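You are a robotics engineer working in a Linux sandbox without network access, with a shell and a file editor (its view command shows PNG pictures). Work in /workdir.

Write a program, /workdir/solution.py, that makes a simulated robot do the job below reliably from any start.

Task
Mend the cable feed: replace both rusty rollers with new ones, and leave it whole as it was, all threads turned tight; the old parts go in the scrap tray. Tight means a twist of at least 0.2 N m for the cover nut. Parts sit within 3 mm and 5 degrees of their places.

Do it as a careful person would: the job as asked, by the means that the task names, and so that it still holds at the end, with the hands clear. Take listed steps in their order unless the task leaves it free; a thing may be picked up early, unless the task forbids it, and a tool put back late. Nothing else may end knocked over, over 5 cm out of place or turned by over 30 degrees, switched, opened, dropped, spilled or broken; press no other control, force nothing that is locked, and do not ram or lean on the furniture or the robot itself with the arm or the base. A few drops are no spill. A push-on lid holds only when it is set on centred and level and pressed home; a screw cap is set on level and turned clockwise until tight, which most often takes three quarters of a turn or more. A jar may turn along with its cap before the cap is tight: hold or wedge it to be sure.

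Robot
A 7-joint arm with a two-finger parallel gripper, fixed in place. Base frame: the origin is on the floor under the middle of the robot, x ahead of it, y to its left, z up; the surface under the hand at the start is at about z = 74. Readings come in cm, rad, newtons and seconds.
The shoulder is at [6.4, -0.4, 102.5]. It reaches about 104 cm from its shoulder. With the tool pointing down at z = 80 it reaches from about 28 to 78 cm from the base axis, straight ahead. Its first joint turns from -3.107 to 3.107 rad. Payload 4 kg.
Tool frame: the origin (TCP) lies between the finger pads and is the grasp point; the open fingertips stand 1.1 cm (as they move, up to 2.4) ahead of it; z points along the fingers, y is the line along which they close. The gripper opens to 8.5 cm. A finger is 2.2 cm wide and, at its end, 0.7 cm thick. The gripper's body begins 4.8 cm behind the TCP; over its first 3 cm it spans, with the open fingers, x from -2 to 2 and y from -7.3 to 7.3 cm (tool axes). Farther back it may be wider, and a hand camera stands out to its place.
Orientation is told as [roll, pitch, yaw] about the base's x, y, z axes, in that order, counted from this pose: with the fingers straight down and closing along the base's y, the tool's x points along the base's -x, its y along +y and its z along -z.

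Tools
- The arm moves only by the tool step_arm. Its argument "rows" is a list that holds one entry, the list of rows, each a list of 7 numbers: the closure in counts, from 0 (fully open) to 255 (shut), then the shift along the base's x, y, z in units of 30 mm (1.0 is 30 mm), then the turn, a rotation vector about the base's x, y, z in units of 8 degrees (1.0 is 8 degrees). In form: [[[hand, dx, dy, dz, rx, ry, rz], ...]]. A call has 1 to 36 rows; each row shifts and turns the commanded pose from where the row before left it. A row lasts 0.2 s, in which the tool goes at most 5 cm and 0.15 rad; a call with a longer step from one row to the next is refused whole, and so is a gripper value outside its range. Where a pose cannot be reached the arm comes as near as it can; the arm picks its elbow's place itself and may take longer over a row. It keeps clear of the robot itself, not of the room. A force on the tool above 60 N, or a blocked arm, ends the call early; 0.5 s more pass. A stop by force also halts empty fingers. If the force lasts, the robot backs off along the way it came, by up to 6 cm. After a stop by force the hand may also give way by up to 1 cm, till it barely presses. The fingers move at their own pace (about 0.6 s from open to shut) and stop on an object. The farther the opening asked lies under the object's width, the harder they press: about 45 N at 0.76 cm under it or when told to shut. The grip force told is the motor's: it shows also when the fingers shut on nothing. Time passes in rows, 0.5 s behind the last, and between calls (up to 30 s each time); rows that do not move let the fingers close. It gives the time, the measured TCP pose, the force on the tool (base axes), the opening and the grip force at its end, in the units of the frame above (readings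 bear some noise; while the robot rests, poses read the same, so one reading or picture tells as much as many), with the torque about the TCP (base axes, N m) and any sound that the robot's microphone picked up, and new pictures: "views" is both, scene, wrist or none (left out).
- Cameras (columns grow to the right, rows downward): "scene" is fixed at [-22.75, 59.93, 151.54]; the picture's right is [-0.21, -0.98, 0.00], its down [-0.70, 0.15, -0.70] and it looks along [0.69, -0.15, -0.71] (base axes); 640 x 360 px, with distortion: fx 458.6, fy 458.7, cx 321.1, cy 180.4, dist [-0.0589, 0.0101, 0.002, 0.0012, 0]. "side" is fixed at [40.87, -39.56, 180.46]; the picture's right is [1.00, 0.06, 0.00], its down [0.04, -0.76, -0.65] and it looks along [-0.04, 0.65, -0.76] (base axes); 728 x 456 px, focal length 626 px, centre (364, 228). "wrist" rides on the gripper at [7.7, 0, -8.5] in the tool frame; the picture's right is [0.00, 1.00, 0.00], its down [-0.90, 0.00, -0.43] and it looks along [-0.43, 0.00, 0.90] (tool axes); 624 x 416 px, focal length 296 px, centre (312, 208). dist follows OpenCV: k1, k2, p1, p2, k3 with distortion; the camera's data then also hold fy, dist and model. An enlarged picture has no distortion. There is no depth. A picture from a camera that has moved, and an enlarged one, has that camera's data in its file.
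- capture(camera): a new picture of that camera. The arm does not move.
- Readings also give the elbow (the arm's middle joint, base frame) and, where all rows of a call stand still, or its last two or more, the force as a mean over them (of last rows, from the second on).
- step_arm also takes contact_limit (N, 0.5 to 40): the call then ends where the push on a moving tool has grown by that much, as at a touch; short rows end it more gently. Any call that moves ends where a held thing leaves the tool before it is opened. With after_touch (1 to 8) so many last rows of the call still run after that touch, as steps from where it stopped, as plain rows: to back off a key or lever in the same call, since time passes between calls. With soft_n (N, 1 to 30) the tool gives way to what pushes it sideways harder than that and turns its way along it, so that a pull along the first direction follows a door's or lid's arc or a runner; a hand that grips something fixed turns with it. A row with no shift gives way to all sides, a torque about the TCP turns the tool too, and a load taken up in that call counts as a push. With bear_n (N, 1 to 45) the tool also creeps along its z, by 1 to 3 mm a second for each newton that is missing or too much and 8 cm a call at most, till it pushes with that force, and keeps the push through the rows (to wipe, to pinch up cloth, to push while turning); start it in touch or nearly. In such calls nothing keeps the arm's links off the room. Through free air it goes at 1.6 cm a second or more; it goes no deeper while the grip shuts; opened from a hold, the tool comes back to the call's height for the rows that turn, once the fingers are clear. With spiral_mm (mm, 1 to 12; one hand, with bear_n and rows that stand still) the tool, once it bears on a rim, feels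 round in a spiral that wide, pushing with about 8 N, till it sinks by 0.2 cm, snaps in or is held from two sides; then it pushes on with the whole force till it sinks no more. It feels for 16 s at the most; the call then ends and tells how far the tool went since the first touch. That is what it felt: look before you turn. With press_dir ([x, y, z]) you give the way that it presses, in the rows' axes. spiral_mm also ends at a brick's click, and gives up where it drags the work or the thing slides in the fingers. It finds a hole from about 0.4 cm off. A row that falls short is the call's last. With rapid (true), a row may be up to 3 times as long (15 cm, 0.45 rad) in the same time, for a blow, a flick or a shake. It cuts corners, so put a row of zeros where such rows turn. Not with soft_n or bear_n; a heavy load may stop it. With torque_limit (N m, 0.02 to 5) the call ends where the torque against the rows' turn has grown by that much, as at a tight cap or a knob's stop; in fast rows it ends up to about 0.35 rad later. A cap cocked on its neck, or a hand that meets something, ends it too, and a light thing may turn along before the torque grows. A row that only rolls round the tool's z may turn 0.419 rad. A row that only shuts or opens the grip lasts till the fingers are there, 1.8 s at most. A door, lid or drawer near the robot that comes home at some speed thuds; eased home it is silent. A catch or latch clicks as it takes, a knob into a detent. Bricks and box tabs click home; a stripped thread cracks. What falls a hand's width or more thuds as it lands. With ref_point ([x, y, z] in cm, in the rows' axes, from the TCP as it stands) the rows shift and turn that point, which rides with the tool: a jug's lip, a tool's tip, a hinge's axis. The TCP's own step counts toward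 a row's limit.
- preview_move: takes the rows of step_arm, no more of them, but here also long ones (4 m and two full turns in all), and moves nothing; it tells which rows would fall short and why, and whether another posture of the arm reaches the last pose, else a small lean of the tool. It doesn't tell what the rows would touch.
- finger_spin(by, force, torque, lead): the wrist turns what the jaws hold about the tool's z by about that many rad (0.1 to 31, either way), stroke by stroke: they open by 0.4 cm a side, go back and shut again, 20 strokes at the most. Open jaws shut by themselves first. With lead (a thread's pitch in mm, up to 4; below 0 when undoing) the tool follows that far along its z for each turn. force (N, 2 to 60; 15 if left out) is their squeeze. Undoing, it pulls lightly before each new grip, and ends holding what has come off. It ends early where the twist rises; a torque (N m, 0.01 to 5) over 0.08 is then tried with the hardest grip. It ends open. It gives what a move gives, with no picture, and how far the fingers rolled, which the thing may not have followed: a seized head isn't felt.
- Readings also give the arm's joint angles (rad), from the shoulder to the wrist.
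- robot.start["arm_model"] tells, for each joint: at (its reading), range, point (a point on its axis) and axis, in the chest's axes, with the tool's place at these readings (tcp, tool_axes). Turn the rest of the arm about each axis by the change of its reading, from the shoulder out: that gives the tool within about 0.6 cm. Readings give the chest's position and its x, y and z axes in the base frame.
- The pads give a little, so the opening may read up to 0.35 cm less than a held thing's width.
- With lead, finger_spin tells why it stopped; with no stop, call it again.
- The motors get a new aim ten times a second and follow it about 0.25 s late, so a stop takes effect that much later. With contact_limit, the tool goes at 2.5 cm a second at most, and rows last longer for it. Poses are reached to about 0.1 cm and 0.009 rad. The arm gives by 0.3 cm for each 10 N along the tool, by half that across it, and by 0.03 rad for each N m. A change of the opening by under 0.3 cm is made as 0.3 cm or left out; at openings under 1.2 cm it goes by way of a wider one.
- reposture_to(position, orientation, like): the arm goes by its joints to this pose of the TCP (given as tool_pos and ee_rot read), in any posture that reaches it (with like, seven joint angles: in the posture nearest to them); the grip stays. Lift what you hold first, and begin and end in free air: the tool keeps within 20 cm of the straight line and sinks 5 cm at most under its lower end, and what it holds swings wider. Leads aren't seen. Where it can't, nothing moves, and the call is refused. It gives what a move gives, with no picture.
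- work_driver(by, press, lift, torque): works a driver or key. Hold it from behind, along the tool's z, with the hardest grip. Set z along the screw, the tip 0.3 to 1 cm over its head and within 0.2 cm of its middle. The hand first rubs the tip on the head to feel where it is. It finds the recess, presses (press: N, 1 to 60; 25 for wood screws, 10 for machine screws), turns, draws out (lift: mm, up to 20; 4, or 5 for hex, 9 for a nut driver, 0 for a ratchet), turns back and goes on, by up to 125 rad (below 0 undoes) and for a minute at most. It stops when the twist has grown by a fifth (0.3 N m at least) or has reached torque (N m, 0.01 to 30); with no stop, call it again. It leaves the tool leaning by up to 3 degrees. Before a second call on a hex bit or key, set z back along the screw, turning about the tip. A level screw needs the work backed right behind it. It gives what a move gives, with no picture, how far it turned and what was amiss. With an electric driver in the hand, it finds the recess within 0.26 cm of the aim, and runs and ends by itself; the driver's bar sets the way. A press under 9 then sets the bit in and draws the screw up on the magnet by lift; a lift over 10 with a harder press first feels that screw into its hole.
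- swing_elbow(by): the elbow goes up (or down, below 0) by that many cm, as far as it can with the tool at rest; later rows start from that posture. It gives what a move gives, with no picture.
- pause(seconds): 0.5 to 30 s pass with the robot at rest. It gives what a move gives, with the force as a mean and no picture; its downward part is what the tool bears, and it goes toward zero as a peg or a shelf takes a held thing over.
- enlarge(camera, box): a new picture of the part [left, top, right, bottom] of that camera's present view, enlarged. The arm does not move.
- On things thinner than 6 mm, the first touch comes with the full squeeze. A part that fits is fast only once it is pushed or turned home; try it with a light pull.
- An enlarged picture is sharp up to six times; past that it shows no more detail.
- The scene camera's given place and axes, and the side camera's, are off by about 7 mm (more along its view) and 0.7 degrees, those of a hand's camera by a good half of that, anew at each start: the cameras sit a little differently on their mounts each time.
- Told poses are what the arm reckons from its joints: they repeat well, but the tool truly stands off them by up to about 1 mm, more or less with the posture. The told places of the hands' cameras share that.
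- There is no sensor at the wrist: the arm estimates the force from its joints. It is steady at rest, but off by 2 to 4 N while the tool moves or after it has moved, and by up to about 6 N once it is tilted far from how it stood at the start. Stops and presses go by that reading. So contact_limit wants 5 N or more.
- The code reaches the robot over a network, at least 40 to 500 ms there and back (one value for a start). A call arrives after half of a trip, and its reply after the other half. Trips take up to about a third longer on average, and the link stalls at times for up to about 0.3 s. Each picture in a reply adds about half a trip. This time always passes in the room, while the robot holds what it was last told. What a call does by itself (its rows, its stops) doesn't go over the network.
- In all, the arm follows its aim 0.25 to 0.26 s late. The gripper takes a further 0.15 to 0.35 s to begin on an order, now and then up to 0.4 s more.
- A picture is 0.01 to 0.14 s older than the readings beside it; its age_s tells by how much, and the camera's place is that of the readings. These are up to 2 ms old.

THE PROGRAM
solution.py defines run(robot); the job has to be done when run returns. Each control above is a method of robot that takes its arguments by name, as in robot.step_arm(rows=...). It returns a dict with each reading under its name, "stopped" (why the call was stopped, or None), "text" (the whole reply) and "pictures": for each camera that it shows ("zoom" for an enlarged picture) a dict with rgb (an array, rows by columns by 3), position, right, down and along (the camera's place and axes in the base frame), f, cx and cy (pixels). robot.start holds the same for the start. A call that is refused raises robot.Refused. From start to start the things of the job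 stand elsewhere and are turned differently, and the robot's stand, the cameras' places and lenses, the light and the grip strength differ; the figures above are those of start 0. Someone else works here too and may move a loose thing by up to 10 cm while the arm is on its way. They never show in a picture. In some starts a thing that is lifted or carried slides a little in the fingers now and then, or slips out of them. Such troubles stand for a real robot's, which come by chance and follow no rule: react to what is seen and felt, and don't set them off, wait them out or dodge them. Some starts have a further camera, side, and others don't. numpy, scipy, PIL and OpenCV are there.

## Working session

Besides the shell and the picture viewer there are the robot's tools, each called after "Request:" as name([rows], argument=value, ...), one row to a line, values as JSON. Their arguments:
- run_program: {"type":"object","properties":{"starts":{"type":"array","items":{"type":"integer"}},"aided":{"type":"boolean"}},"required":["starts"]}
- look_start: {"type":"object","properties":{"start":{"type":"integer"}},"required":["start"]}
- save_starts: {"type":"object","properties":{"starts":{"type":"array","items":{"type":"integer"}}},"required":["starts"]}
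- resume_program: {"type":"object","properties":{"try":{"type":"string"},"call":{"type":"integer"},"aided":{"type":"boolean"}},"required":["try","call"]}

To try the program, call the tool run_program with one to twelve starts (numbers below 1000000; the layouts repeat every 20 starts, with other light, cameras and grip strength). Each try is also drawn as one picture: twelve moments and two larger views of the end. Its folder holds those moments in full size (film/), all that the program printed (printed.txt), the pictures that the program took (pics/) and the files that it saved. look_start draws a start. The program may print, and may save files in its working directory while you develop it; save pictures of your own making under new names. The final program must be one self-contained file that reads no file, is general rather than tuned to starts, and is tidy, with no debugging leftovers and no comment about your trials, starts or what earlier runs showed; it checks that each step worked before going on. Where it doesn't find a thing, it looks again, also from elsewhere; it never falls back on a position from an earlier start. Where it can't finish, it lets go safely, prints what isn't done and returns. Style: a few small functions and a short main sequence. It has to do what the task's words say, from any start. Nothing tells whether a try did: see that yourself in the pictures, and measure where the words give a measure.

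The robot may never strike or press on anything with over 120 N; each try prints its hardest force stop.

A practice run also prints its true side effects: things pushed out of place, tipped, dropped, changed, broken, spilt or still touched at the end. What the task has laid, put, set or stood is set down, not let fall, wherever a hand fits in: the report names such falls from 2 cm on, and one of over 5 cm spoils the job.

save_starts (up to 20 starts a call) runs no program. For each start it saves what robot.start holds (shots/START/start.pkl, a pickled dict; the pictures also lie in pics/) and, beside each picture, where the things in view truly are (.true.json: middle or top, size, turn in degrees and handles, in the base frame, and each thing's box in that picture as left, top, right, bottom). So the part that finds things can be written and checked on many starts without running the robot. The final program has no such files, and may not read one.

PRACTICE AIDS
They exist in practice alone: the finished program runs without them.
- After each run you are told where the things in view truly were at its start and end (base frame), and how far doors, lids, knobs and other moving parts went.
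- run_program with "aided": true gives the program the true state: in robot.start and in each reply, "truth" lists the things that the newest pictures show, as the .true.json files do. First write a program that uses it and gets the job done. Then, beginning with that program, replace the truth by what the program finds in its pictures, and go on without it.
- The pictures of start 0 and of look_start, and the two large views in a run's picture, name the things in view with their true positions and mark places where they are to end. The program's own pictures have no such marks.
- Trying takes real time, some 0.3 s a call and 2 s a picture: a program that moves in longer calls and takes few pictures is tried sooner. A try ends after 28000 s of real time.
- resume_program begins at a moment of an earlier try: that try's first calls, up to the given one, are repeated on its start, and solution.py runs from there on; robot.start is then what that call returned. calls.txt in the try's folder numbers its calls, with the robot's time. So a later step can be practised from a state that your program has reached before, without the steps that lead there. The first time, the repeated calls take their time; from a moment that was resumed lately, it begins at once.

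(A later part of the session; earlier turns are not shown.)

Request:
run_program(starts=[7,9,11,12,13,14,15,16,19,21], aided=true)

```text
start 7: the program ran to its end; ended at 0 s after 0 calls; force stops 0; side effects: none; picture: runs/014_start7/film.png
truly, at the start (base frame, cm): feed roller middle [45.4, 24.0, 74.8], turned 118.0 degrees; feed roller middle [34.8, 27.7, 74.8], turned 109.0 degrees; feed cover middle [42.1, 35.0, 80.9], turned -45.0 degrees; cover nut middle [38.4, 38.7, 80.9], turned -45.0 degrees; cover nut middle [45.7, 31.3, 80.9], turned -45.0 degrees; rusty roller middle [40.0, 35.6, 78.2], turned -45.0 degrees; rusty roller middle [42.6, 32.9, 78.2], turned -45.0 degrees; scrap top [59.2, 15.6, 74.4], turned -31.0 degrees
truly, at the end (base frame, cm): feed roller middle [45.4, 24.0, 74.8], turned 118.0 degrees; feed roller middle [34.8, 27.7, 74.8], turned 109.0 degrees; feed cover middle [42.1, 35.0, 80.9], turned -45.0 degrees; cover nut middle [38.4, 38.7, 80.9], turned -45.0 degrees; cover nut middle [45.7, 31.3, 80.9], turned -45.0 degrees; rusty roller middle [40.0, 35.6, 78.2], turned -45.0 degrees; rusty roller middle [42.6, 32.9, 78.2], turned -45.0 degrees; scrap top [59.2, 15.6, 74.4], turned -31.0 degrees
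Traceback (most recent call last):
  File "solution.py", line 866, in run
    try: _run(_Proxy(robot))
              ~~~~~~^^^^^^^
  File "solution.py", line 821, in __init__
    s._r = robot; s.start = robot.start; s.Refused = robot.Refused; s._keep('start', {}, robot.start)
                                                                    ~~~~~~~^^^^^^^^^^^^^^^^^^^^^^^^^^
  File "solution.py", line 830, in _keep
    key = (t['name'], tuple(np.round(np.array(t['centre']) / 0.01)))
                                              ~^^^^^^^^^^
KeyError: 'centre'

start 9: the program ran to its end; ended at 0 s after 0 calls; force stops 0; side effects: none; picture: runs/014_start9/film.png
truly, at the start (base frame, cm): feed roller middle [43.6, 36.5, 78.2], turned -45.0 degrees; feed roller middle [33.1, 34.2, 74.8], turned -80.0 degrees; feed roller middle [31.4, 50.1, 74.8], turned -24.0 degrees; feed cover middle [42.1, 35.0, 80.9], turned -45.0 degrees; cover nut middle [38.4, 38.7, 80.9], turned -45.0 degrees; cover nut middle [45.7, 31.3, 80.9], turned -45.0 degrees; rusty roller middle [40.0, 35.6, 78.2], turned -45.0 degrees; rusty roller middle [42.6, 32.9, 78.2], turned -45.0 degrees; scrap top [57.1, 19.1, 74.4], turned -28.0 degrees; leaflet middle [62.4, 42.6, 87.3], turned -46.0 degrees; scrap tray middle [57.1, 19.1, 75.4], turned -28.0 degrees
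truly, at the end (base frame, cm): feed roller middle [43.6, 36.5, 78.2], turned -45.0 degrees; feed roller middle [33.1, 34.2, 74.8], turned -80.0 degrees; feed roller middle [31.4, 50.1, 74.8], turned -24.0 degrees; feed cover middle [42.1, 35.0, 80.9], turned -45.0 degrees; cover nut middle [38.4, 38.7, 80.9], turned -45.0 degrees; cover nut middle [45.7, 31.3, 80.9], turned -45.0 degrees; rusty roller middle [40.0, 35.6, 78.2], turned -45.0 degrees; rusty roller middle [42.6, 32.9, 78.2], turned -45.0 degrees; scrap top [57.1, 19.1, 74.4], turned -28.0 degrees; leaflet middle [62.4, 42.6, 87.3], turned -46.0 degrees; scrap tray middle [57.1, 19.1, 75.4], turned -28.0 degrees
Traceback (most recent call last):
  File "solution.py", line 866, in run
    try: _run(_Proxy(robot))
              ~~~~~~^^^^^^^
  File "solution.py", line 821, in __init__
    s._r = robot; s.start = robot.start; s.Refused = robot.Refused; s._keep('start', {}, robot.start)
                                                                    ~~~~~~~^^^^^^^^^^^^^^^^^^^^^^^^^^
  File "solution.py", line 830, in _keep
    key = (t['name'], tuple(np.round(np.array(t['centre']) / 0.01)))
                                              ~^^^^^^^^^^
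KeyError: 'centre'

start 11: the program ran to its end; ended at 0 s after 0 calls; force stops 0; side effects: none; picture: runs/014_start11/film.png
truly, at the start (base frame, cm): feed roller middle [40.0, 40.1, 78.2], turned -45.0 degrees; feed roller middle [33.7, 26.6, 74.8], turned 162.0 degrees; feed roller middle [26.5, 52.4, 74.8], turned -134.0 degrees; feed cover middle [38.5, 38.5, 80.9], turned -45.0 degrees; cover nut middle [34.9, 42.2, 80.9], turned -45.0 degrees; cover nut middle [42.2, 34.9, 80.9], turned -45.0 degrees; rusty roller middle [36.5, 39.1, 78.2], turned -45.0 degrees; rusty roller middle [39.1, 36.5, 78.2], turned -45.0 degrees; scrap top [59.8, 18.6, 74.4], turned -35.0 degrees; scrap tray middle [59.8, 18.6, 75.4], turned -35.0 degrees
truly, at the end (base frame, cm): feed roller middle [40.0, 40.1, 78.2], turned -45.0 degrees; feed roller middle [33.7, 26.6, 74.8], turned 162.0 degrees; feed roller middle [26.5, 52.4, 74.8], turned -134.0 degrees; feed cover middle [38.5, 38.5, 80.9], turned -45.0 degrees; cover nut middle [34.9, 42.2, 80.9], turned -45.0 degrees; cover nut middle [42.2, 34.9, 80.9], turned -45.0 degrees; rusty roller middle [36.5, 39.1, 78.2], turned -45.0 degrees; rusty roller middle [39.1, 36.5, 78.2], turned -45.0 degrees; scrap top [59.8, 18.6, 74.4], turned -35.0 degrees; scrap tray middle [59.8, 18.6, 75.4], turned -35.0 degrees
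Traceback (most recent call last):
  File "solution.py", line 866, in run
    try: _run(_Proxy(robot))
              ~~~~~~^^^^^^^
  File "solution.py", line 821, in __init__
    s._r = robot; s.start = robot.start; s.Refused = robot.Refused; s._keep('start', {}, robot.start)
                                                                    ~~~~~~~^^^^^^^^^^^^^^^^^^^^^^^^^^
  File "solution.py", line 830, in _keep
    key = (t['name'], tuple(np.round(np.array(t['centre']) / 0.01)))
                                              ~^^^^^^^^^^
KeyError: 'centre'

start 12: the program ran to its end; ended at 0 s after 0 calls; force stops 0; side effects: none; picture: runs/014_start12/film.png
truly, at the start (base frame, cm): feed roller middle [37.5, 46.1, 74.8], turned -106.0 degrees; feed roller middle [35.6, 56.0, 74.8], turned 68.0 degrees; feed cover middle [49.1, 42.1, 80.9], turned -45.0 degrees; cover nut middle [45.5, 45.8, 80.9], turned -45.0 degrees; cover nut middle [52.8, 38.4, 80.9], turned -45.0 degrees; rusty roller middle [47.1, 42.6, 78.2], turned -45.0 degrees; rusty roller middle [49.7, 40.0, 78.2], turned -45.0 degrees; scrap top [60.6, 26.0, 74.4], turned 36.0 degrees
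truly, at the end (base frame, cm): feed roller middle [37.5, 46.1, 74.8], turned -106.0 degrees; feed roller middle [35.6, 56.0, 74.8], turned 68.0 degrees; feed cover middle [49.1, 42.1, 80.9], turned -45.0 degrees; cover nut middle [45.5, 45.8, 80.9], turned -45.0 degrees; cover nut middle [52.8, 38.4, 80.9], turned -45.0 degrees; rusty roller middle [47.1, 42.6, 78.2], turned -45.0 degrees; rusty roller middle [49.7, 40.0, 78.2], turned -45.0 degrees; scrap top [60.6, 26.0, 74.4], turned 36.0 degrees
Traceback (most recent call last):
  File "solution.py", line 866, in run
    try: _run(_Proxy(robot))
              ~~~~~~^^^^^^^
  File "solution.py", line 821, in __init__
    s._r = robot; s.start = robot.start; s.Refused = robot.Refused; s._keep('start', {}, robot.start)
                                                                    ~~~~~~~^^^^^^^^^^^^^^^^^^^^^^^^^^
  File "solution.py", line 830, in _keep
    key = (t['name'], tuple(np.round(np.array(t['centre']) / 0.01)))
                                              ~^^^^^^^^^^
KeyError: 'centre'

start 13: the program ran to its end; ended at 0 s after 0 calls; force stops 0; side effects: none; picture: runs/014_start13/film.png
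truly, at the start (base frame, cm): feed roller middle [36.3, 44.0, 74.8], turned 152.0 degrees; feed roller middle [50.4, 46.8, 74.8], turned -161.0 degrees; feed cover middle [56.2, 35.0, 80.9], turned -45.0 degrees; cover nut middle [52.5, 38.7, 80.9], turned -45.0 degrees; cover nut middle [59.9, 31.3, 80.9], turned -45.0 degrees; rusty roller middle [54.1, 35.6, 78.2], turned -45.0 degrees; rusty roller middle [56.8, 32.9, 78.2], turned -45.0 degrees; scrap top [68.2, 18.2, 74.4], turned -62.0 degrees; scrap tray middle [68.2, 18.2, 75.4], turned -62.0 degrees
truly, at the end (base frame, cm): feed roller middle [36.3, 44.0, 74.8], turned 152.0 degrees; feed roller middle [50.4, 46.8, 74.8], turned -161.0 degrees; feed cover middle [56.2, 35.0, 80.9], turned -45.0 degrees; cover nut middle [52.5, 38.7, 80.9], turned -45.0 degrees; cover nut middle [59.9, 31.3, 80.9], turned -45.0 degrees; rusty roller middle [54.1, 35.6, 78.2], turned -45.0 degrees; rusty roller middle [56.8, 32.9, 78.2], turned -45.0 degrees; scrap top [68.2, 18.2, 74.4], turned -62.0 degrees; scrap tray middle [68.2, 18.2, 75.4], turned -62.0 degrees
Traceback (most recent call last):
  File "solution.py", line 866, in run
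    try: _run(_Proxy(robot))
              ~~~~~~^^^^^^^
  File "solution.py", line 821, in __init__
    s._r = robot; s.start = robot.start; s.Refused = robot.Refused; s._keep('start', {}, robot.start)
                                                                    ~~~~~~~^^^^^^^^^^^^^^^^^^^^^^^^^^
  File "solution.py", line 830, in _keep
    key = (t['name'], tuple(np.round(np.array(t['centre']) / 0.01)))
                                              ~^^^^^^^^^^
KeyError: 'centre'

start 14: the program ran to its end; ended at 0 s after 0 calls; force stops 0; side effects: none; picture: runs/014_start14/film.png
truly, at the start (base frame, cm): feed roller middle [54.2, 47.1, 78.2], turned -45.0 degrees; feed roller middle [45.1, 58.9, 74.8], turned -135.0 degrees; feed roller middle [40.6, 41.0, 74.8], turned -23.0 degrees; feed cover middle [52.7, 45.6, 80.9], turned -45.0 degrees; cover nut middle [49.0, 49.3, 80.9], turned -45.0 degrees; cover nut middle [56.3, 41.9, 80.9], turned -45.0 degrees; rusty roller middle [50.6, 46.2, 78.2], turned -45.0 degrees; rusty roller middle [53.2, 43.5, 78.2], turned -45.0 degrees; scrap top [64.8, 27.9, 74.4], turned -44.0 degrees; scrap tray middle [64.8, 27.9, 75.4], turned -44.0 degrees
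truly, at the end (base frame, cm): feed roller middle [54.2, 47.1, 78.2], turned -45.0 degrees; feed roller middle [45.1, 58.9, 74.8], turned -135.0 degrees; feed roller middle [40.6, 41.0, 74.8], turned -23.0 degrees; feed cover middle [52.7, 45.6, 80.9], turned -45.0 degrees; cover nut middle [49.0, 49.3, 80.9], turned -45.0 degrees; cover nut middle [56.3, 41.9, 80.9], turned -45.0 degrees; rusty roller middle [50.6, 46.2, 78.2], turned -45.0 degrees; rusty roller middle [53.2, 43.5, 78.2], turned -45.0 degrees; scrap top [64.8, 27.9, 74.4], turned -44.0 degrees; scrap tray middle [64.8, 27.9, 75.4], turned -44.0 degrees
Traceback (most recent call last):
  File "solution.py", line 866, in run
    try: _run(_Proxy(robot))
              ~~~~~~^^^^^^^
  File "solution.py", line 821, in __init__
    s._r = robot; s.start = robot.start; s.Refused = robot.Refused; s._keep('start', {}, robot.start)
                                                                    ~~~~~~~^^^^^^^^^^^^^^^^^^^^^^^^^^
  File "solution.py", line 830, in _keep
    key = (t['name'], tuple(np.round(np.array(t['centre']) / 0.01)))
                                              ~^^^^^^^^^^
KeyError: 'centre'

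start 15: the program ran to its end; ended at 0 s after 0 calls; force stops 0; side effects: none; picture: runs/014_start15/film.png
truly, at the start (base frame, cm): feed roller middle [40.1, 33.0, 78.2], turned -45.0 degrees; feed roller middle [23.1, 34.2, 74.8], turned -94.0 degrees; feed roller middle [16.7, 49.1, 74.8], turned 108.0 degrees; feed cover middle [38.5, 31.5, 80.9], turned -45.0 degrees; cover nut middle [34.9, 35.1, 80.9], turned -45.0 degrees; cover nut middle [42.2, 27.8, 80.9], turned -45.0 degrees; rusty roller middle [36.5, 32.0, 78.2], turned -45.0 degrees; rusty roller middle [39.1, 29.4, 78.2], turned -45.0 degrees; scrap top [49.8, 16.0, 74.4], turned -65.0 degrees; leaflet middle [51.8, 46.4, 87.3], turned -44.0 degrees; scrap tray middle [49.8, 16.0, 75.4], turned -65.0 degrees
truly, at the end (base frame, cm): feed roller middle [40.1, 33.0, 78.2], turned -45.0 degrees; feed roller middle [23.1, 34.2, 74.8], turned -94.0 degrees; feed roller middle [16.7, 49.1, 74.8], turned 108.0 degrees; feed cover middle [38.5, 31.5, 80.9], turned -45.0 degrees; cover nut middle [34.9, 35.1, 80.9], turned -45.0 degrees; cover nut middle [42.2, 27.8, 80.9], turned -45.0 degrees; rusty roller middle [36.5, 32.0, 78.2], turned -45.0 degrees; rusty roller middle [39.1, 29.4, 78.2], turned -45.0 degrees; scrap top [49.8, 16.0, 74.4], turned -65.0 degrees; leaflet middle [51.8, 46.4, 87.3], turned -44.0 degrees; scrap tray middle [49.8, 16.0, 75.4], turned -65.0 degrees
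Traceback (most recent call last):
  File "solution.py", line 866, in run
    try: _run(_Proxy(robot))
              ~~~~~~^^^^^^^
  File "solution.py", line 821, in __init__
    s._r = robot; s.start = robot.start; s.Refused = robot.Refused; s._keep('start', {}, robot.start)
                                                                    ~~~~~~~^^^^^^^^^^^^^^^^^^^^^^^^^^
  File "solution.py", line 830, in _keep
    key = (t['name'], tuple(np.round(np.array(t['centre']) / 0.01)))
                                              ~^^^^^^^^^^
KeyError: 'centre'

start 16: the program ran to its end; ended at 0 s after 0 calls; force stops 0; side effects: none; picture: runs/014_start16/film.png
truly, at the start (base frame, cm): feed roller middle [51.0, 26.0, 74.8], turned 81.0 degrees; feed roller middle [36.6, 38.3, 74.8], turned -7.0 degrees; feed cover middle [52.7, 38.5, 80.9], turned -45.0 degrees; cover nut middle [49.0, 42.2, 80.9], turned -45.0 degrees; cover nut middle [56.3, 34.9, 80.9], turned -45.0 degrees; rusty roller middle [50.6, 39.1, 78.2], turned -45.0 degrees; rusty roller middle [53.2, 36.5, 78.2], turned -45.0 degrees; scrap top [67.0, 16.3, 74.4], turned -71.0 degrees; leaflet middle [65.0, 54.0, 87.3], turned -47.0 degrees
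truly, at the end (base frame, cm): feed roller middle [51.0, 26.0, 74.8], turned 81.0 degrees; feed roller middle [36.6, 38.3, 74.8], turned -7.0 degrees; feed cover middle [52.7, 38.5, 80.9], turned -45.0 degrees; cover nut middle [49.0, 42.2, 80.9], turned -45.0 degrees; cover nut middle [56.3, 34.9, 80.9], turned -45.0 degrees; rusty roller middle [50.6, 39.1, 78.2], turned -45.0 degrees; rusty roller middle [53.2, 36.5, 78.2], turned -45.0 degrees; scrap top [67.0, 16.3, 74.4], turned -71.0 degrees; leaflet middle [65.0, 54.0, 87.3], turned -47.0 degrees
Traceback (most recent call last):
  File "solution.py", line 866, in run
    try: _run(_Proxy(robot))
              ~~~~~~^^^^^^^
  File "solution.py", line 821, in __init__
    s._r = robot; s.start = robot.start; s.Refused = robot.Refused; s._keep('start', {}, robot.start)
                                                                    ~~~~~~~^^^^^^^^^^^^^^^^^^^^^^^^^^
  File "solution.py", line 830, in _keep
    key = (t['name'], tuple(np.round(np.array(t['centre']) / 0.01)))
                                              ~^^^^^^^^^^
KeyError: 'centre'

start 19: the program ran to its end; ended at 0 s after 0 calls; force stops 0; side effects: none; picture: runs/014_start19/film.png
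truly, at the start (base frame, cm): feed roller middle [53.1, 25.0, 74.8], turned -9.0 degrees; feed roller middle [44.6, 33.3, 74.8], turned -61.0 degrees; feed cover middle [56.2, 35.0, 80.9], turned -45.0 degrees; cover nut middle [52.5, 38.7, 80.9], turned -45.0 degrees; cover nut middle [59.9, 31.3, 80.9], turned -45.0 degrees; rusty roller middle [54.1, 35.6, 78.2], turned -45.0 degrees; rusty roller middle [56.8, 32.9, 78.2], turned -45.0 degrees; scrap top [75.1, 14.5, 74.4], turned -50.0 degrees; scrap tray middle [75.1, 14.5, 75.4], turned -50.0 degrees
truly, at the end (base frame, cm): feed roller middle [53.1, 25.0, 74.8], turned -9.0 degrees; feed roller middle [44.6, 33.3, 74.8], turned -61.0 degrees; feed cover middle [56.2, 35.0, 80.9], turned -45.0 degrees; cover nut middle [52.5, 38.7, 80.9], turned -45.0 degrees; cover nut middle [59.9, 31.3, 80.9], turned -45.0 degrees; rusty roller middle [54.1, 35.6, 78.2], turned -45.0 degrees; rusty roller middle [56.8, 32.9, 78.2], turned -45.0 degrees; scrap top [75.1, 14.5, 74.4], turned -50.0 degrees; scrap tray middle [75.1, 14.5, 75.4], turned -50.0 degrees
Traceback (most recent call last):
  File "solution.py", line 866, in run
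    try: _run(_Proxy(robot))
              ~~~~~~^^^^^^^
  File "solution.py", line 821, in __init__
    s._r = robot; s.start = robot.start; s.Refused = robot.Refused; s._keep('start', {}, robot.start)
                                                                    ~~~~~~~^^^^^^^^^^^^^^^^^^^^^^^^^^
  File "solution.py", line 830, in _keep
    key = (t['name'], tuple(np.round(np.array(t['centre']) / 0.01)))
                                              ~^^^^^^^^^^
KeyError: 'centre'

start 21: the program ran to its end; ended at 0 s after 0 calls; force stops 0; side effects: none; picture: runs/014_start21/film.png
truly, at the start (base frame, cm): feed roller middle [57.4, 33.2, 74.8], turned -162.0 degrees; feed roller middle [24.8, 48.4, 74.8], turned 0.0 degrees; feed cover middle [45.6, 38.5, 80.9], turned -45.0 degrees; cover nut middle [41.9, 42.2, 80.9], turned -45.0 degrees; cover nut middle [49.3, 34.9, 80.9], turned -45.0 degrees; rusty roller middle [43.5, 39.1, 78.2], turned -45.0 degrees; rusty roller middle [46.2, 36.5, 78.2], turned -45.0 degrees; scrap top [60.1, 17.8, 74.4], turned -32.0 degrees; scrap tray middle [60.1, 17.8, 75.4], turned -32.0 degrees
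truly, at the end (base frame, cm): feed roller middle [57.4, 33.2, 74.8], turned -162.0 degrees; feed roller middle [24.8, 48.4, 74.8], turned 0.0 degrees; feed cover middle [45.6, 38.5, 80.9], turned -45.0 degrees; cover nut middle [41.9, 42.2, 80.9], turned -45.0 degrees; cover nut middle [49.3, 34.9, 80.9], turned -45.0 degrees; rusty roller middle [43.5, 39.1, 78.2], turned -45.0 degrees; rusty roller middle [46.2, 36.5, 78.2], turned -45.0 degrees; scrap top [60.1, 17.8, 74.4], turned -32.0 degrees; scrap tray middle [60.1, 17.8, 75.4], turned -32.0 degrees
Traceback (most recent call last):
  File "solution.py", line 866, in run
    try: _run(_Proxy(robot))
              ~~~~~~^^^^^^^
  File "solution.py", line 821, in __init__
    s._r = robot; s.start = robot.start; s.Refused = robot.Refused; s._keep('start', {}, robot.start)
                                                                    ~~~~~~~^^^^^^^^^^^^^^^^^^^^^^^^^^
  File "solution.py", line 830, in _keep
    key = (t['name'], tuple(np.round(np.array(t['centre']) / 0.01)))
                                              ~^^^^^^^^^^
KeyError: 'centre'
```

```bash
cd /workdir && cat dev/wrap.py && cat dev/build.sh && cat dev/rp.py && ls
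```

```text
# ======== development wrapper (not part of the final program)
import pickle as _pk, time as _tm, traceback as _tb
np.set_printoptions(precision=2, suppress=True, legacy='1.25', linewidth=200)
_LOG = []; _SEEN = []; _OUT = []; _T = [0.0, 0]; _print = print
def _say(*a): _OUT.append('%6.1f #%d ' % tuple(_T) + ' '.join(str(x) for x in a))
def print(*a): _say('PRINT', *a); _print('%.0f' % _T[0], *a)
class _Proxy:
    def __init__(s, robot):
        s._r = robot; s.start = robot.start; s.Refused = robot.Refused; s._keep('start', {}, robot.start)
    def _keep(s, name, kw, r):
        q = dict(r); q['pictures'] = {k: {**p, 'rgb': cv2.imencode('.png', p['rgb'][:, :, ::-1])[1]} for k, p in (r.get('pictures') or {}).items()}
        _LOG.append((name, kw, q)); _T[:] = [r.get('time', _T[0]), len(_LOG) - 1]
        if 'tool_pos' in r:
            extra = [l[:150] for l in r['text'].split('\n') if l.split(':')[0] not in ('time','tool_pos','ee_rot','force','moment','width','finger_force','joint angles','elbow','chest position','chest axes','mean force') and not l.startswith('joints allow')]
            extra = ['TOUCH' if 'changed by as much' in l else l for l in extra]
            _say('   .', name[:6], len(kw['rows'][0]) if 'rows' in kw else '', {k: v for k, v in kw.items() if k not in ('rows', 'like', 'position', 'orientation')} or '', r['tool_pos'], np.degrees(r['ee_rot']).round(1), 'F', r['force'], 'Mz', r['moment'][2], 'w', r['width'], r['finger_force'], *extra)
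        for t in r.get('truth') or []:
            key = (t['name'], tuple(np.round(np.array(t['centre']) / 0.01)))
            old = [o for o in _SEEN if o[0] == t['name'] and np.linalg.norm(np.array(o[1]) - t['centre']) < 0.35 and abs(o[2] - t.get('tilt', 0)) < 4]
            if not old and t['name'] not in ('scrap', 'leaflet'):
                _SEEN.append((t['name'], t['centre'], t.get('tilt', 0))); _say('TRUTH', t['name'], t['centre'], 'yaw', t.get('yaw'), 'tilt', t.get('tilt'), 'inhand' if 'tool_pos' not in r or np.linalg.norm(np.array(r['tool_pos']) - t['centre']) < 3 else '')
    def __getattr__(s, name):
        f = getattr(s._r, name)
        def call(**kw):
            try: r = f(**kw)
            except s.Refused as e:
                _LOG.append((name, kw, {'refused': str(e)})); _say('REFUSED', name, e); raise
            s._keep(name, kw, r); return r
        return call
def _fmt(x):
    if isinstance(x, Part): return x.name
    if isinstance(x, Rotation): return 'R' + str(x.as_euler('xyz', degrees=True).round(1))
    if isinstance(x, (list, tuple)): return '(' + ','.join(map(_fmt, x[:6])) + ')'
    if isinstance(x, float): return '%.2f' % x
    if isinstance(x, (np.ndarray, int, bool, str, type(None), np.bool_)): return str(x).replace('\n', '')[:90]
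    return '_'
def _trace(owner, name):
    f = getattr(owner, name) if owner else globals()[name]
    def g(*a, **k):
        r = f(*a, **k); _say(name, *[_fmt(x) for x in a if _fmt(x) != '_'], '->', _fmt(r)); return r
    setattr(owner, name, g) if owner else globals().__setitem__(name, g)
for _o, _ns in ((None, 'spot standing_pose red_bearing'), (Arm, 'hold'), (Bench, 'tray parking clear_yaw'), (Job, 'achieve lower nut_top glimpse_feed')):
    for _n in _ns.split(): _trace(_o, _n)
_cal = Arm.calibrate
def _calibrate(s, sightings, studs):
    m = s.mount; r = _cal(s, sightings, studs)
    res = []
    for at, q, ray, i in sightings:
        t = Rotation.from_quat(q); e = at + t.apply(s.mount[0]); d = (t * s.mount[1]).apply(ray); res.append(apart(e + d * (r[0, 2] - e[2]) / d[2], r[i]))
    _say('calibrate', len(sightings), r.ravel(), 'sep', apart(*r).round(3), 'dmount', s.mount[0] - m[0], (m[1].inv() * s.mount[1]).as_rotvec(degrees=True), 'res', np.array(res)); return r
Arm.calibrate = _calibrate
_run = run
def run(robot):
    try: _run(_Proxy(robot))
    except Exception: _say('CRASH', _tb.format_exc()); _print(_tb.format_exc()[-600:])
    finally:
        _pk.dump(_LOG, open('log.pkl', 'wb')); open('log.txt', 'w').write('\n'.join(_OUT) + '\n')
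#!/bin/bash
# usage: build.sh [extra file]
cd /workdir && cat src/main.py dev/wrap.py $1 > solution.py && python3 -c "import solution"
"""Offline replay of a logged run through the present src/main.py (+wrap)."""
import pickle,sys,cv2,numpy as np,importlib.util,types
class Refused(Exception): pass
class End(BaseException): pass
def dec(q):
    q=dict(q); q['pictures']={k:{**p,'rgb':cv2.imdecode(p['rgb'],1)[:,:,::-1].copy()} for k,p in q.get('pictures',{}).items()}; return q
def module():
    S=types.ModuleType('S'); exec(compile(open('/workdir/src/main.py').read(),'main','exec'),S.__dict__); return S
class Fake:
    Refused=Refused
    def __init__(s,run,upto=10**9):
        s.log=pickle.load(open(f'/workdir/runs/{run}/log.pkl','rb')); s.i=0; s.start=dec(s.log[0][2]); s.upto=upto
    def __getattr__(s,name):
        def call(**kw):
            s.i+=1
            if s.i>=len(s.log) or s.i>s.upto: raise End()
            n,k,q=s.log[s.i]
            if n!=name or k.get('views')!=kw.get('views'): print('diverged at',s.i,n,name); raise End()
            if 'refused' in q: raise Refused(q['refused'])
            return dec(q)
        return call
def replay(run,upto=10**9,S=None,n=None):
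    S=S or module(); f=Fake(run,upto); job=S.Job(f)
    try:
        for st in list(job.steps())[:n]:
            if not job.achieve(*st): break
    except End: pass
    return S,job,f
def view(job,f,i):
    """the View of call i, with the job's calibration"""
    j=i
    while 'tool_pos' not in f.log[j][2]: j-=1
    job.arm.held=None; job.arm.read(f.log[j][2]); p=dec(f.log[i][2])['pictures']; return job.arm.view(p.get('zoom') or p['wrist'])
def pics(f): return [i for i,(n,k,q) in enumerate(f.log) if i and q.get('pictures')]
dev
pics
runs
shots
solution.py
src
start0
tmp
```

```bash
cd /workdir && sed -n 1,420p src/main.py
```

```text
"""Mends the cable feed: both rusty rollers go to the scrap tray and new ones take their places.

Lengths are in cm and angles in degrees, in the base frame. Every part shows concentric rings on
its top; the wrist camera finds them on the bench, on the feed and between the fingers.
"""
from collections import namedtuple
from functools import partial
from itertools import combinations

import cv2
import numpy as np
from scipy import ndimage
from scipy.optimize import least_squares
from scipy.spatial.transform import Rotation

UP = np.array([0.0, 0.0, 1.0])
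LEVEL = Rotation.identity()
TRIES = 5

# The robot.
SHOULDER = np.array([6.0, 0.0, 102.5])
ARM_REACH, HAND_LENGTH, FULL_OPENING = 71.5, 31.3, 8.5
FINGER_OUTLINE = np.array([(x, y, 0) for x in (-1.1, 1.1) for y in (-4.5, -3, 3, 4.5)])
HAND_OUTLINE = np.array([(-10, -3, 0), (-10, 3, 0), (-2, -7, 0), (-2, 7, 0), (2, -7, 0), (2, 7, 0)])

# The bench and the feed. Heights count from the bench; the feed's u axis runs through its studs.
ROUGH_BENCH_Z = 74.0
TRAVEL_HEIGHT, SURVEY_HEIGHT = 13.0, 28.0
STUD_U, STUD_HEIGHT, ROLLER_HEIGHT, COVER_HEIGHT = 5.2, 7.68, 5.1, 8.4
PLATE_HALF_SIZE = np.array([8.8, 4.5])
THREAD_PITCH, THREAD_LENGTH, STROKE = 0.1, 0.6, 280
TIGHT_TORQUE = 0.45
TRAY_SIZE, TRAY_RIM, TRAY_FLOOR = np.array([14.0, 11.0]), 2.8, 0.4


class Mishap(Exception):
    """A step did not go as it should."""


# ---------------------------------------------------------------- colours and parts

def tint(colours):
    """Redness and yellowness, both regardless of brightness."""
    logs = np.log(colours + 4)
    return logs[..., 0] - logs[..., 1], logs[..., 1] - logs[..., 2]


def tinted(redness, yellowness):
    """A test for colours whose tint lies within the two ranges."""
    def test(colours):
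        red, yellow = tint(colours)
        return (redness[0] < red) & (red < redness[1]) & (yellowness[0] < yellow) & (yellow < yellowness[1])
    return test


is_yellow = tinted((-0.1, 0.4), (0.33, 9))
is_red = tinted((0.8, 9), (-9, 0.45))
is_rust = tinted((0.28, 1.0), (-0.1, 0.8))
is_green = tinted((-9, -0.25), (0, 9))
is_grey = tinted((-0.25, 0.16), (-0.3, 0.18))


def is_wood(colours):
    red, yellow = tint(colours)
    return (red + yellow > 0.24) & (red < 0.38) & (yellow < 0.62)


# grip: the TCP over the part's top; depth: how far the part slides down into its seat;
# rings: (sideways shift, height over the top, radius); colour holds between the radii of band.
Part = namedtuple("Part", "name height width grip depth rings colour band")
NUT = Part("nut", 1.5, 2.46, 1.15, 0.9, ((0, 0, 0.34), (0, 0, 1.163)), is_yellow, (0.45, 1.0))
ROLLER = Part("new roller", 1.7, 3.15, 0.95, 1.9, ((0, 0, 0.757), (0, 0, 1.178)), is_grey, (0.55, 1.45))
RUSTY = ROLLER._replace(name="rusty roller", colour=is_rust, band=(1.25, 1.5))
COVER = Part("cover", 3.0, 3.0, 0.45, 2.3,
             ((0, 0, 1.18), (0, 0, 1.41), (-STUD_U, -2.25, 0.45), (STUD_U, -2.25, 0.45)), is_grey, (1.3, 2.3))


# ---------------------------------------------------------------- geometry

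def yawed(angle):
    return Rotation.from_euler("z", angle, degrees=True)


def heading(vector):
    return np.degrees(np.arctan2(vector[1], vector[0]))


def nearest_angle(angle, to, period=360):
    return to + (angle - to + period / 2) % period - period / 2


def apart(a, b):
    """Horizontal distance."""
    return np.linalg.norm((a - b)[..., :2], axis=-1)


def at_height(point, z):
    return np.array([point[0], point[1], z])


def easy_yaw(point):
    """The yaw that puts the wrist joint in the middle of its range."""
    return heading(point - SHOULDER) - 180


def upright(point, yaw):
    """The hand's orientation: straight down, or leaning outward where the point is too far for that."""
    rise = point[2] + HAND_LENGTH - SHOULDER[2]
    missing = apart(point, SHOULDER) - np.sqrt(ARM_REACH ** 2 - rise ** 2)
    axis = yawed(easy_yaw(point)).apply([0, 1, 0])
    return Rotation.from_rotvec(axis * np.arcsin(np.clip(missing / HAND_LENGTH, 0, 0.6))) * yawed(yaw)


def plane_grid(centre, half, step, turn=LEVEL):
    ticks = np.arange(-round(half / step), round(half / step) + 1) * step
    return centre + np.stack(np.meshgrid(ticks, ticks, [0.0]), axis=-1)[:, :, 0] @ turn.as_matrix().T


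# ---------------------------------------------------------------- pictures

class View:
    """A picture together with the pose of its camera."""

    def __init__(self, picture, position, axes):
        self.rgb = picture["rgb"].astype(np.float32)
        self.position, self.axes = position, axes
        self.focal, self.centre = picture["f"], np.array([picture["cx"], picture["cy"]]) - 0.5

    def pixels(self, points):
        local = (points - self.position) @ self.axes
        return local[..., :2] / np.maximum(local[..., 2:], 1e-3) * self.focal + self.centre

    def colours(self, grid):
        """The colours seen at a grid of points; NaN outside the picture."""
        pixels = self.pixels(grid).astype(np.float32)
        return cv2.remap(self.rgb, pixels, None, cv2.INTER_LINEAR, borderValue=(np.nan,) * 3)


def told_pose(picture):
    return np.array(picture["position"]), np.array([picture[axis] for axis in ("right", "down", "along")]).T


def correlate(image, kernel):
    return cv2.filter2D(np.float32(image), -1, kernel, borderType=cv2.BORDER_CONSTANT)


def ring_score(colours, radii, step):
    """For each cell of a grid, how well edges run round it at all of the radii (1 at best)."""
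    image = cv2.GaussianBlur(np.log(colours + 10), (0, 0), 0.8)
    slope = np.nan_to_num(cv2.Sobel(image, -1, 1, 0) + 1j * cv2.Sobel(image, -1, 0, 1)) / 8
    edges = (slope ** 2).sum(2) / ((abs(slope) ** 2).sum(2) + 0.03 ** 2)
    offset = plane_grid(0, max(radii) + 2 * step, step) @ [1, 1j, 0]
    scores = []
    for radius in radii:
        weight = np.exp(-((abs(offset) - radius) / step) ** 2)
        kernel = np.exp(2j * np.angle(offset)) * weight / weight.sum()
        scores.append(correlate(edges.real, kernel.real) + correlate(edges.imag, kernel.imag))
    return np.min(scores, axis=0)


def spot(view, part, around, reach):
    """The tops of such parts seen at the height of a point and within reach of it, the nearest first."""
    step = 0.06 if reach < 10 else 0.1
    grid = plane_grid(around, reach + 2.5, step)
    colours = view.colours(grid)
    score = ring_score(colours, [radius for *_, radius in part.rings[:2]], step)
    peaks = (score > 0.5) & (score == ndimage.maximum_filter(score, 21)) & (apart(grid, around) <= reach)
    distance = apart(plane_grid(0, part.band[1], step), 0)
    band = (part.band[0] < distance) & (distance < part.band[1])
    coloured = correlate(part.colour(colours), band / band.sum()) > 0.55
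    return sorted(grid[peaks & coloured], key=partial(apart, around))


def cover_turn(view, top, turn):
    """Of the cover's two possible orientations the one nearer to turn, found from its stud holes."""
    shift, height, radius = COVER.rings[-1]
    grid = plane_grid(top + turn.apply(height * UP), 6.6, 0.06, turn)
    score = ndimage.gaussian_filter(ring_score(view.colours(grid), [radius], 0.06), 2)
    angles = np.radians(np.arange(-90, 90, 0.5))
    holes = np.array([np.cos(angles), -np.sin(angles)]) * shift / 0.06
    match = sum(ndimage.map_coordinates(score, len(score) // 2 + side * holes, order=1) for side in (-1, 1))
    return turn * Rotation.from_rotvec(angles[match.argmax()] * UP)


def fit_rings(view, part, top, turn, slack):
    """Refines a part's pose on the edges of its rings. slack: how freely it shifts (3) and turns (3)."""
    angle = np.tile(np.linspace(0, 2 * np.pi, 60, endpoint=False), len(part.rings))
    outward = np.c_[np.cos(angle), np.sin(angle), 0 * angle]
    shift, height, radius = np.repeat(part.rings, 60, axis=0).T
    middle = np.c_[0 * shift, shift, height]

    def pose(change):
        return top + (change * slack)[:3], turn * Rotation.from_rotvec((change * slack)[3:], degrees=True)

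    def misfit(change, rays):
        origin, axes = pose(change)
        eye, rays = axes.inv().apply(view.position - origin), axes.inv().apply(rays)
        hits = eye + rays * ((height - eye[2]) / rays[:, 2])[:, None]
        return np.r_[np.linalg.norm(hits - middle, axis=1) - radius, 0.01 * change]

    change = np.zeros(6)
    for reach in (0.2, 0.12, 0.08):
        origin, axes = pose(change)
        spokes = middle[:, None] + outward[:, None] * (radius[:, None] + np.linspace(-reach, reach, 41))[..., None]
        spokes = origin + spokes @ axes.as_matrix().T
        slope = ndimage.gaussian_filter1d(np.sqrt(view.colours(spokes)), 0.3 / reach, axis=1, order=1)
        edges = spokes[np.arange(len(spokes)), np.nan_to_num(np.linalg.norm(slope, axis=2)).argmax(1)]
        change = least_squares(misfit, change, args=(edges - view.position,), loss="cauchy", f_scale=0.02).x
    return pose(change)


def standing_pose(view, part, top, yaw):
    """The exact top and yaw of a part that stands level at about this place."""
    turn = cover_turn(view, top, yawed(yaw)) if part is COVER else yawed(yaw)
    top, turn = fit_rings(view, part, top, turn, (0.5, 0.5, 0, 0, 0, 5 * (part is COVER)))
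    return top, heading(turn.apply([1, 0, 0]))


def stud_tip(view, nut_top):
    """The middle of the steel stud in a yellow nut, which is all that holds blue there."""
    grid = plane_grid(nut_top, 0.6, 0.02)
    blue = np.nan_to_num(view.colours(grid)[..., 2]) * (apart(grid, nut_top) < 0.6)
    weight = np.maximum(blue - (blue.max() + np.median(blue)) / 2, 0) ** 0.5 + 1e-9
    return np.average(grid.reshape(-1, 3), axis=0, weights=weight.ravel())


def red_bearing(start):
    """The direction from the shoulder in which the first pictures show red, the feed's colour."""
    grid = plane_grid(at_height(SHOULDER, ROUGH_BENCH_Z + 3), 80, 0.5)
    red = np.concatenate([grid[is_red(View(picture, *told_pose(picture)).colours(grid))]
                          for picture in start["pictures"].values()])
    return heading((np.median(red, axis=0) if len(red) else np.array(start["tool_pos"])) - SHOULDER)


# ---------------------------------------------------------------- the arm

class Arm:
    """The robot with its hand camera. Moves start from the measured pose, so errors do not add up."""

    def __init__(self, robot):
        self.robot, self.closure, self.held = robot, 0.0, None
        self.read(robot.start)
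        position, axes = told_pose(robot.start["pictures"]["wrist"])
        self.mount = self.turn.inv().apply(position - self.at), self.turn.inv() * Rotation.from_matrix(axes)

    def read(self, reply):
        self.at, self.turn = np.array(reply["tool_pos"]), Rotation.from_euler("xyz", reply["ee_rot"])
        self.width = reply["width"]
        if self.held and not self.grips(self.held):
            part, self.held = self.held, None
            raise Mishap(f"the {part.name} slipped out of the fingers")
        return reply

    def grips(self, part):
        return abs(self.width - part.width) < 0.25

    @property
    def yaw(self):
        return self.angles(self.at, self.turn)[2]

    @staticmethod
    def angles(at, turn):
        roll, pitch, yaw = turn.as_euler("xyz", degrees=True)
        return np.array([roll, pitch, nearest_angle(yaw, easy_yaw(at))])

    def follow(self, poses, **options):
        """Goes through the poses, one row each. Tells whether a limit among the options stopped it."""
        rows, at, turn = [], self.at, self.turn
        for next_at, next_turn in poses:
            shift, spin = np.round(next_at - at, 2), np.round((next_turn * turn.inv()).as_rotvec(), 3)
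            at, turn = at + shift, Rotation.from_rotvec(spin) * turn
            rows.append(np.r_[self.closure, shift / 3, np.degrees(spin) / 8].tolist())
        for first in range(0, len(rows), 36):
            reply = self.read(self.robot.step_arm(rows=[rows[first:first + 36]], **options))
            if reply["stopped"] and options:
                return True
            if reply["stopped"] or "out of reach" in reply["text"]:
                raise Mishap("the arm could not follow its path")
        return False

    def move(self, at, turn=None, pace=4.0, **options):
        turn = self.turn if turn is None else turn
        first, last = self.angles(self.at, self.turn), self.angles(at, turn)
        count = int(max(np.linalg.norm(at - self.at) / pace, np.linalg.norm(last - first) / 7.5)) + 1
        turns = Rotation.from_euler("xyz", np.linspace(first, last, count + 1)[1:], degrees=True)
        return self.follow(zip(np.linspace(self.at, at, count + 1)[1:], turns), **options)

    def go(self, at, yaw):
        self.move(at, upright(at, yaw))

    def feel(self, at, turn=None):
        """Moves slowly and tells whether it met something."""
        return self.move(at, turn, pace=0.25, contact_limit=7)

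    def roll(self, angle, rise=0.0, **options):
        shares = np.linspace(0, 1, int(abs(angle) / 22) + 2)[1:]
        return self.follow([(self.at + share * rise * UP, yawed(share * angle) * self.turn) for share in shares],
                           **options)

    def stay(self, rows=1, **options):
        return self.read(self.robot.step_arm(rows=[[[self.closure, 0, 0, 0, 0, 0, 0]] * rows], **options))

    def open(self, width):
        closure, self.held = float(255 * (1 - width / FULL_OPENING)), None
        if abs(closure - self.closure) > 1:
            self.closure = closure
            self.stay()

    def shut(self, part):
        self.closure = 255.0
        self.stay()
        if not self.grips(part):
            raise Mishap(f"the fingers did not close on the {part.name}")

    def unwind(self, at):
        """Goes to a pose in free air by the joints, with the elbow up and the wrist joint centred."""
        yaw = nearest_angle(easy_yaw(at), 0)
        like = [float(np.radians(heading(at - SHOULDER))), 0.3, 0, 1.55, 0, 1.3, 0]
        self.read(self.robot.reposture_to(position=at.tolist(), orientation=[0, 0, float(np.radians(yaw))], like=like))

    def view(self, picture):
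        return View(picture, self.at + self.turn.apply(self.mount[0]), (self.turn * self.mount[1]).as_matrix())

    def look(self):
        return self.view(self.stay(views="wrist")["pictures"]["wrist"])

    def hold(self):
        """Where the held part's top sits in the hand and how it is turned there; None if it is not to be seen."""
        part = self.held
        self.stay()
        expected = self.at - self.turn.apply(part.grip * UP)
        box = [110, 116, 514, 385] if part is COVER else [192, 176, 432, 336]
        view = self.view(self.robot.enlarge(camera="wrist", box=box)["pictures"]["zoom"])
        matches = []
        for pitch in range(-24, 25, 6):
            turn = self.turn * Rotation.from_euler("y", pitch, degrees=True)
            grid = plane_grid(expected, 4, 0.07, turn)
            score = ring_score(view.colours(grid), [radius for *_, radius in part.rings[:2]], 0.07)
            matches.append((score.max(), grid.reshape(-1, 3)[score.argmax()], turn))
        score, top, turn = max(matches, key=lambda match: match[0])
        if score < 0.35:
            return None
        turn = cover_turn(view, top, turn) if part is COVER else turn
        top, turn = fit_rings(view, part, top, turn, (0.5, 0.5, 0.5, 0, 10, 5 * (part is COVER)))
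        return self.turn.inv().apply(top - self.at), self.turn.inv() * turn

    def calibrate(self, sightings, studs):
        """Corrects the camera's mount so that all sightings of the two stud tips agree; returns the tips."""
        offset, axes = self.mount
        at, turns, rays, index = (np.array(column) for column in zip(*sightings))
        turns = Rotation.from_quat(turns)

        def mount(x):
            return offset + x[:3], axes * Rotation.from_rotvec(x[3:6], degrees=True)

        def tips(x):
            return np.c_[x[6:10].reshape(2, 2), np.full(2, x[10])]

        def misfit(x):
            eyes, sights = at + turns.apply(mount(x)[0]), (turns * mount(x)[1]).apply(rays)
            miss = eyes + sights * ((x[10] - eyes[:, 2]) / sights[:, 2])[:, None] - tips(x)[index]
            return np.r_[miss[:, :2].ravel(), apart(*tips(x)) - 2 * STUD_U, 0.05 * x[:6],
                         0.2 * (x[10] - ROUGH_BENCH_Z - STUD_HEIGHT)]

        first = least_squares(misfit, np.r_[np.zeros(6), studs[:, :2].ravel(), studs[0, 2]])
        fit = least_squares(misfit, first.x, loss="cauchy", f_scale=0.04)
        if len(sightings) < 8 or np.median(abs(fit.fun)) > 0.05:
            raise Mishap("the views of the feed do not agree")
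        self.mount = mount(fit.x)
        return tips(fit.x)


# ---------------------------------------------------------------- the bench

class Bench:
    """The feed's frame, and a map of where the bench around it is bare."""
    HALF, STEP = 50, 0.4

    def __init__(self, studs):
        self.origin = studs.mean(0) - STUD_HEIGHT * UP
        self.yaw = nearest_angle(heading(np.cross(studs[1] - studs[0], UP)), easy_yaw(self.origin), 180)
        self.turn = yawed(self.yaw + 90)
        self.grid = plane_grid(self.origin, self.HALF, self.STEP)
        self.bare = np.zeros(self.grid.shape[:2], bool)
        self.last_seen = {NUT: [], ROLLER: [], RUSTY: [], COVER: []}

    def point(self, u, v, height):
        """u runs along the studs, v away from the robot."""
        return self.origin + self.turn.apply([u, v, height])

    def local(self, points):
        return (points - self.origin) @ self.turn.as_matrix()

    def above(self, point, height):
        return at_height(point, self.origin[2] + height)

    def note(self, view):
        """Updates the map. The lower half of a picture may show the fingers, so it can only add bare bench."""
        colours = view.colours(self.grid)
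        plain_sight = np.isfinite(colours[..., 0]) & (view.pixels(self.grid)[..., 1] < view.centre[1])
        self.bare = ndimage.binary_opening(is_wood(colours), np.ones((3, 3))) | (self.bare & ~plain_sight)

    def sample(self, field, points):
        cells = (points - self.origin)[..., 1::-1] / self.STEP + len(field) // 2
        return ndimage.map_coordinates(field, np.moveaxis(cells, -1, 0), order=1, mode="nearest")

    def room(self, points, apart_from=None):
        """The distance to the nearest thing on the bench, or to its edge."""
        taken = ndimage.binary_opening(~self.bare, np.ones((2, 2)), border_value=1)
        for top in sum(self.last_seen.values(), []):
            taken |= apart(self.grid, top) < 1.6
        if apart_from is not None:
            taken &= apart(self.grid, apart_from) > 2.4
        return self.sample(ndimage.distance_transform_edt(~taken) * self.STEP, points)

    def headroom(self, points):
        """The distance to whatever is large enough to be tall; below zero over it."""
        core = ndimage.distance_transform_edt(~self.bare) * self.STEP > 7.5
        return self.sample(ndimage.distance_transform_edt(~core) * self.STEP - 7.5, points)
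```

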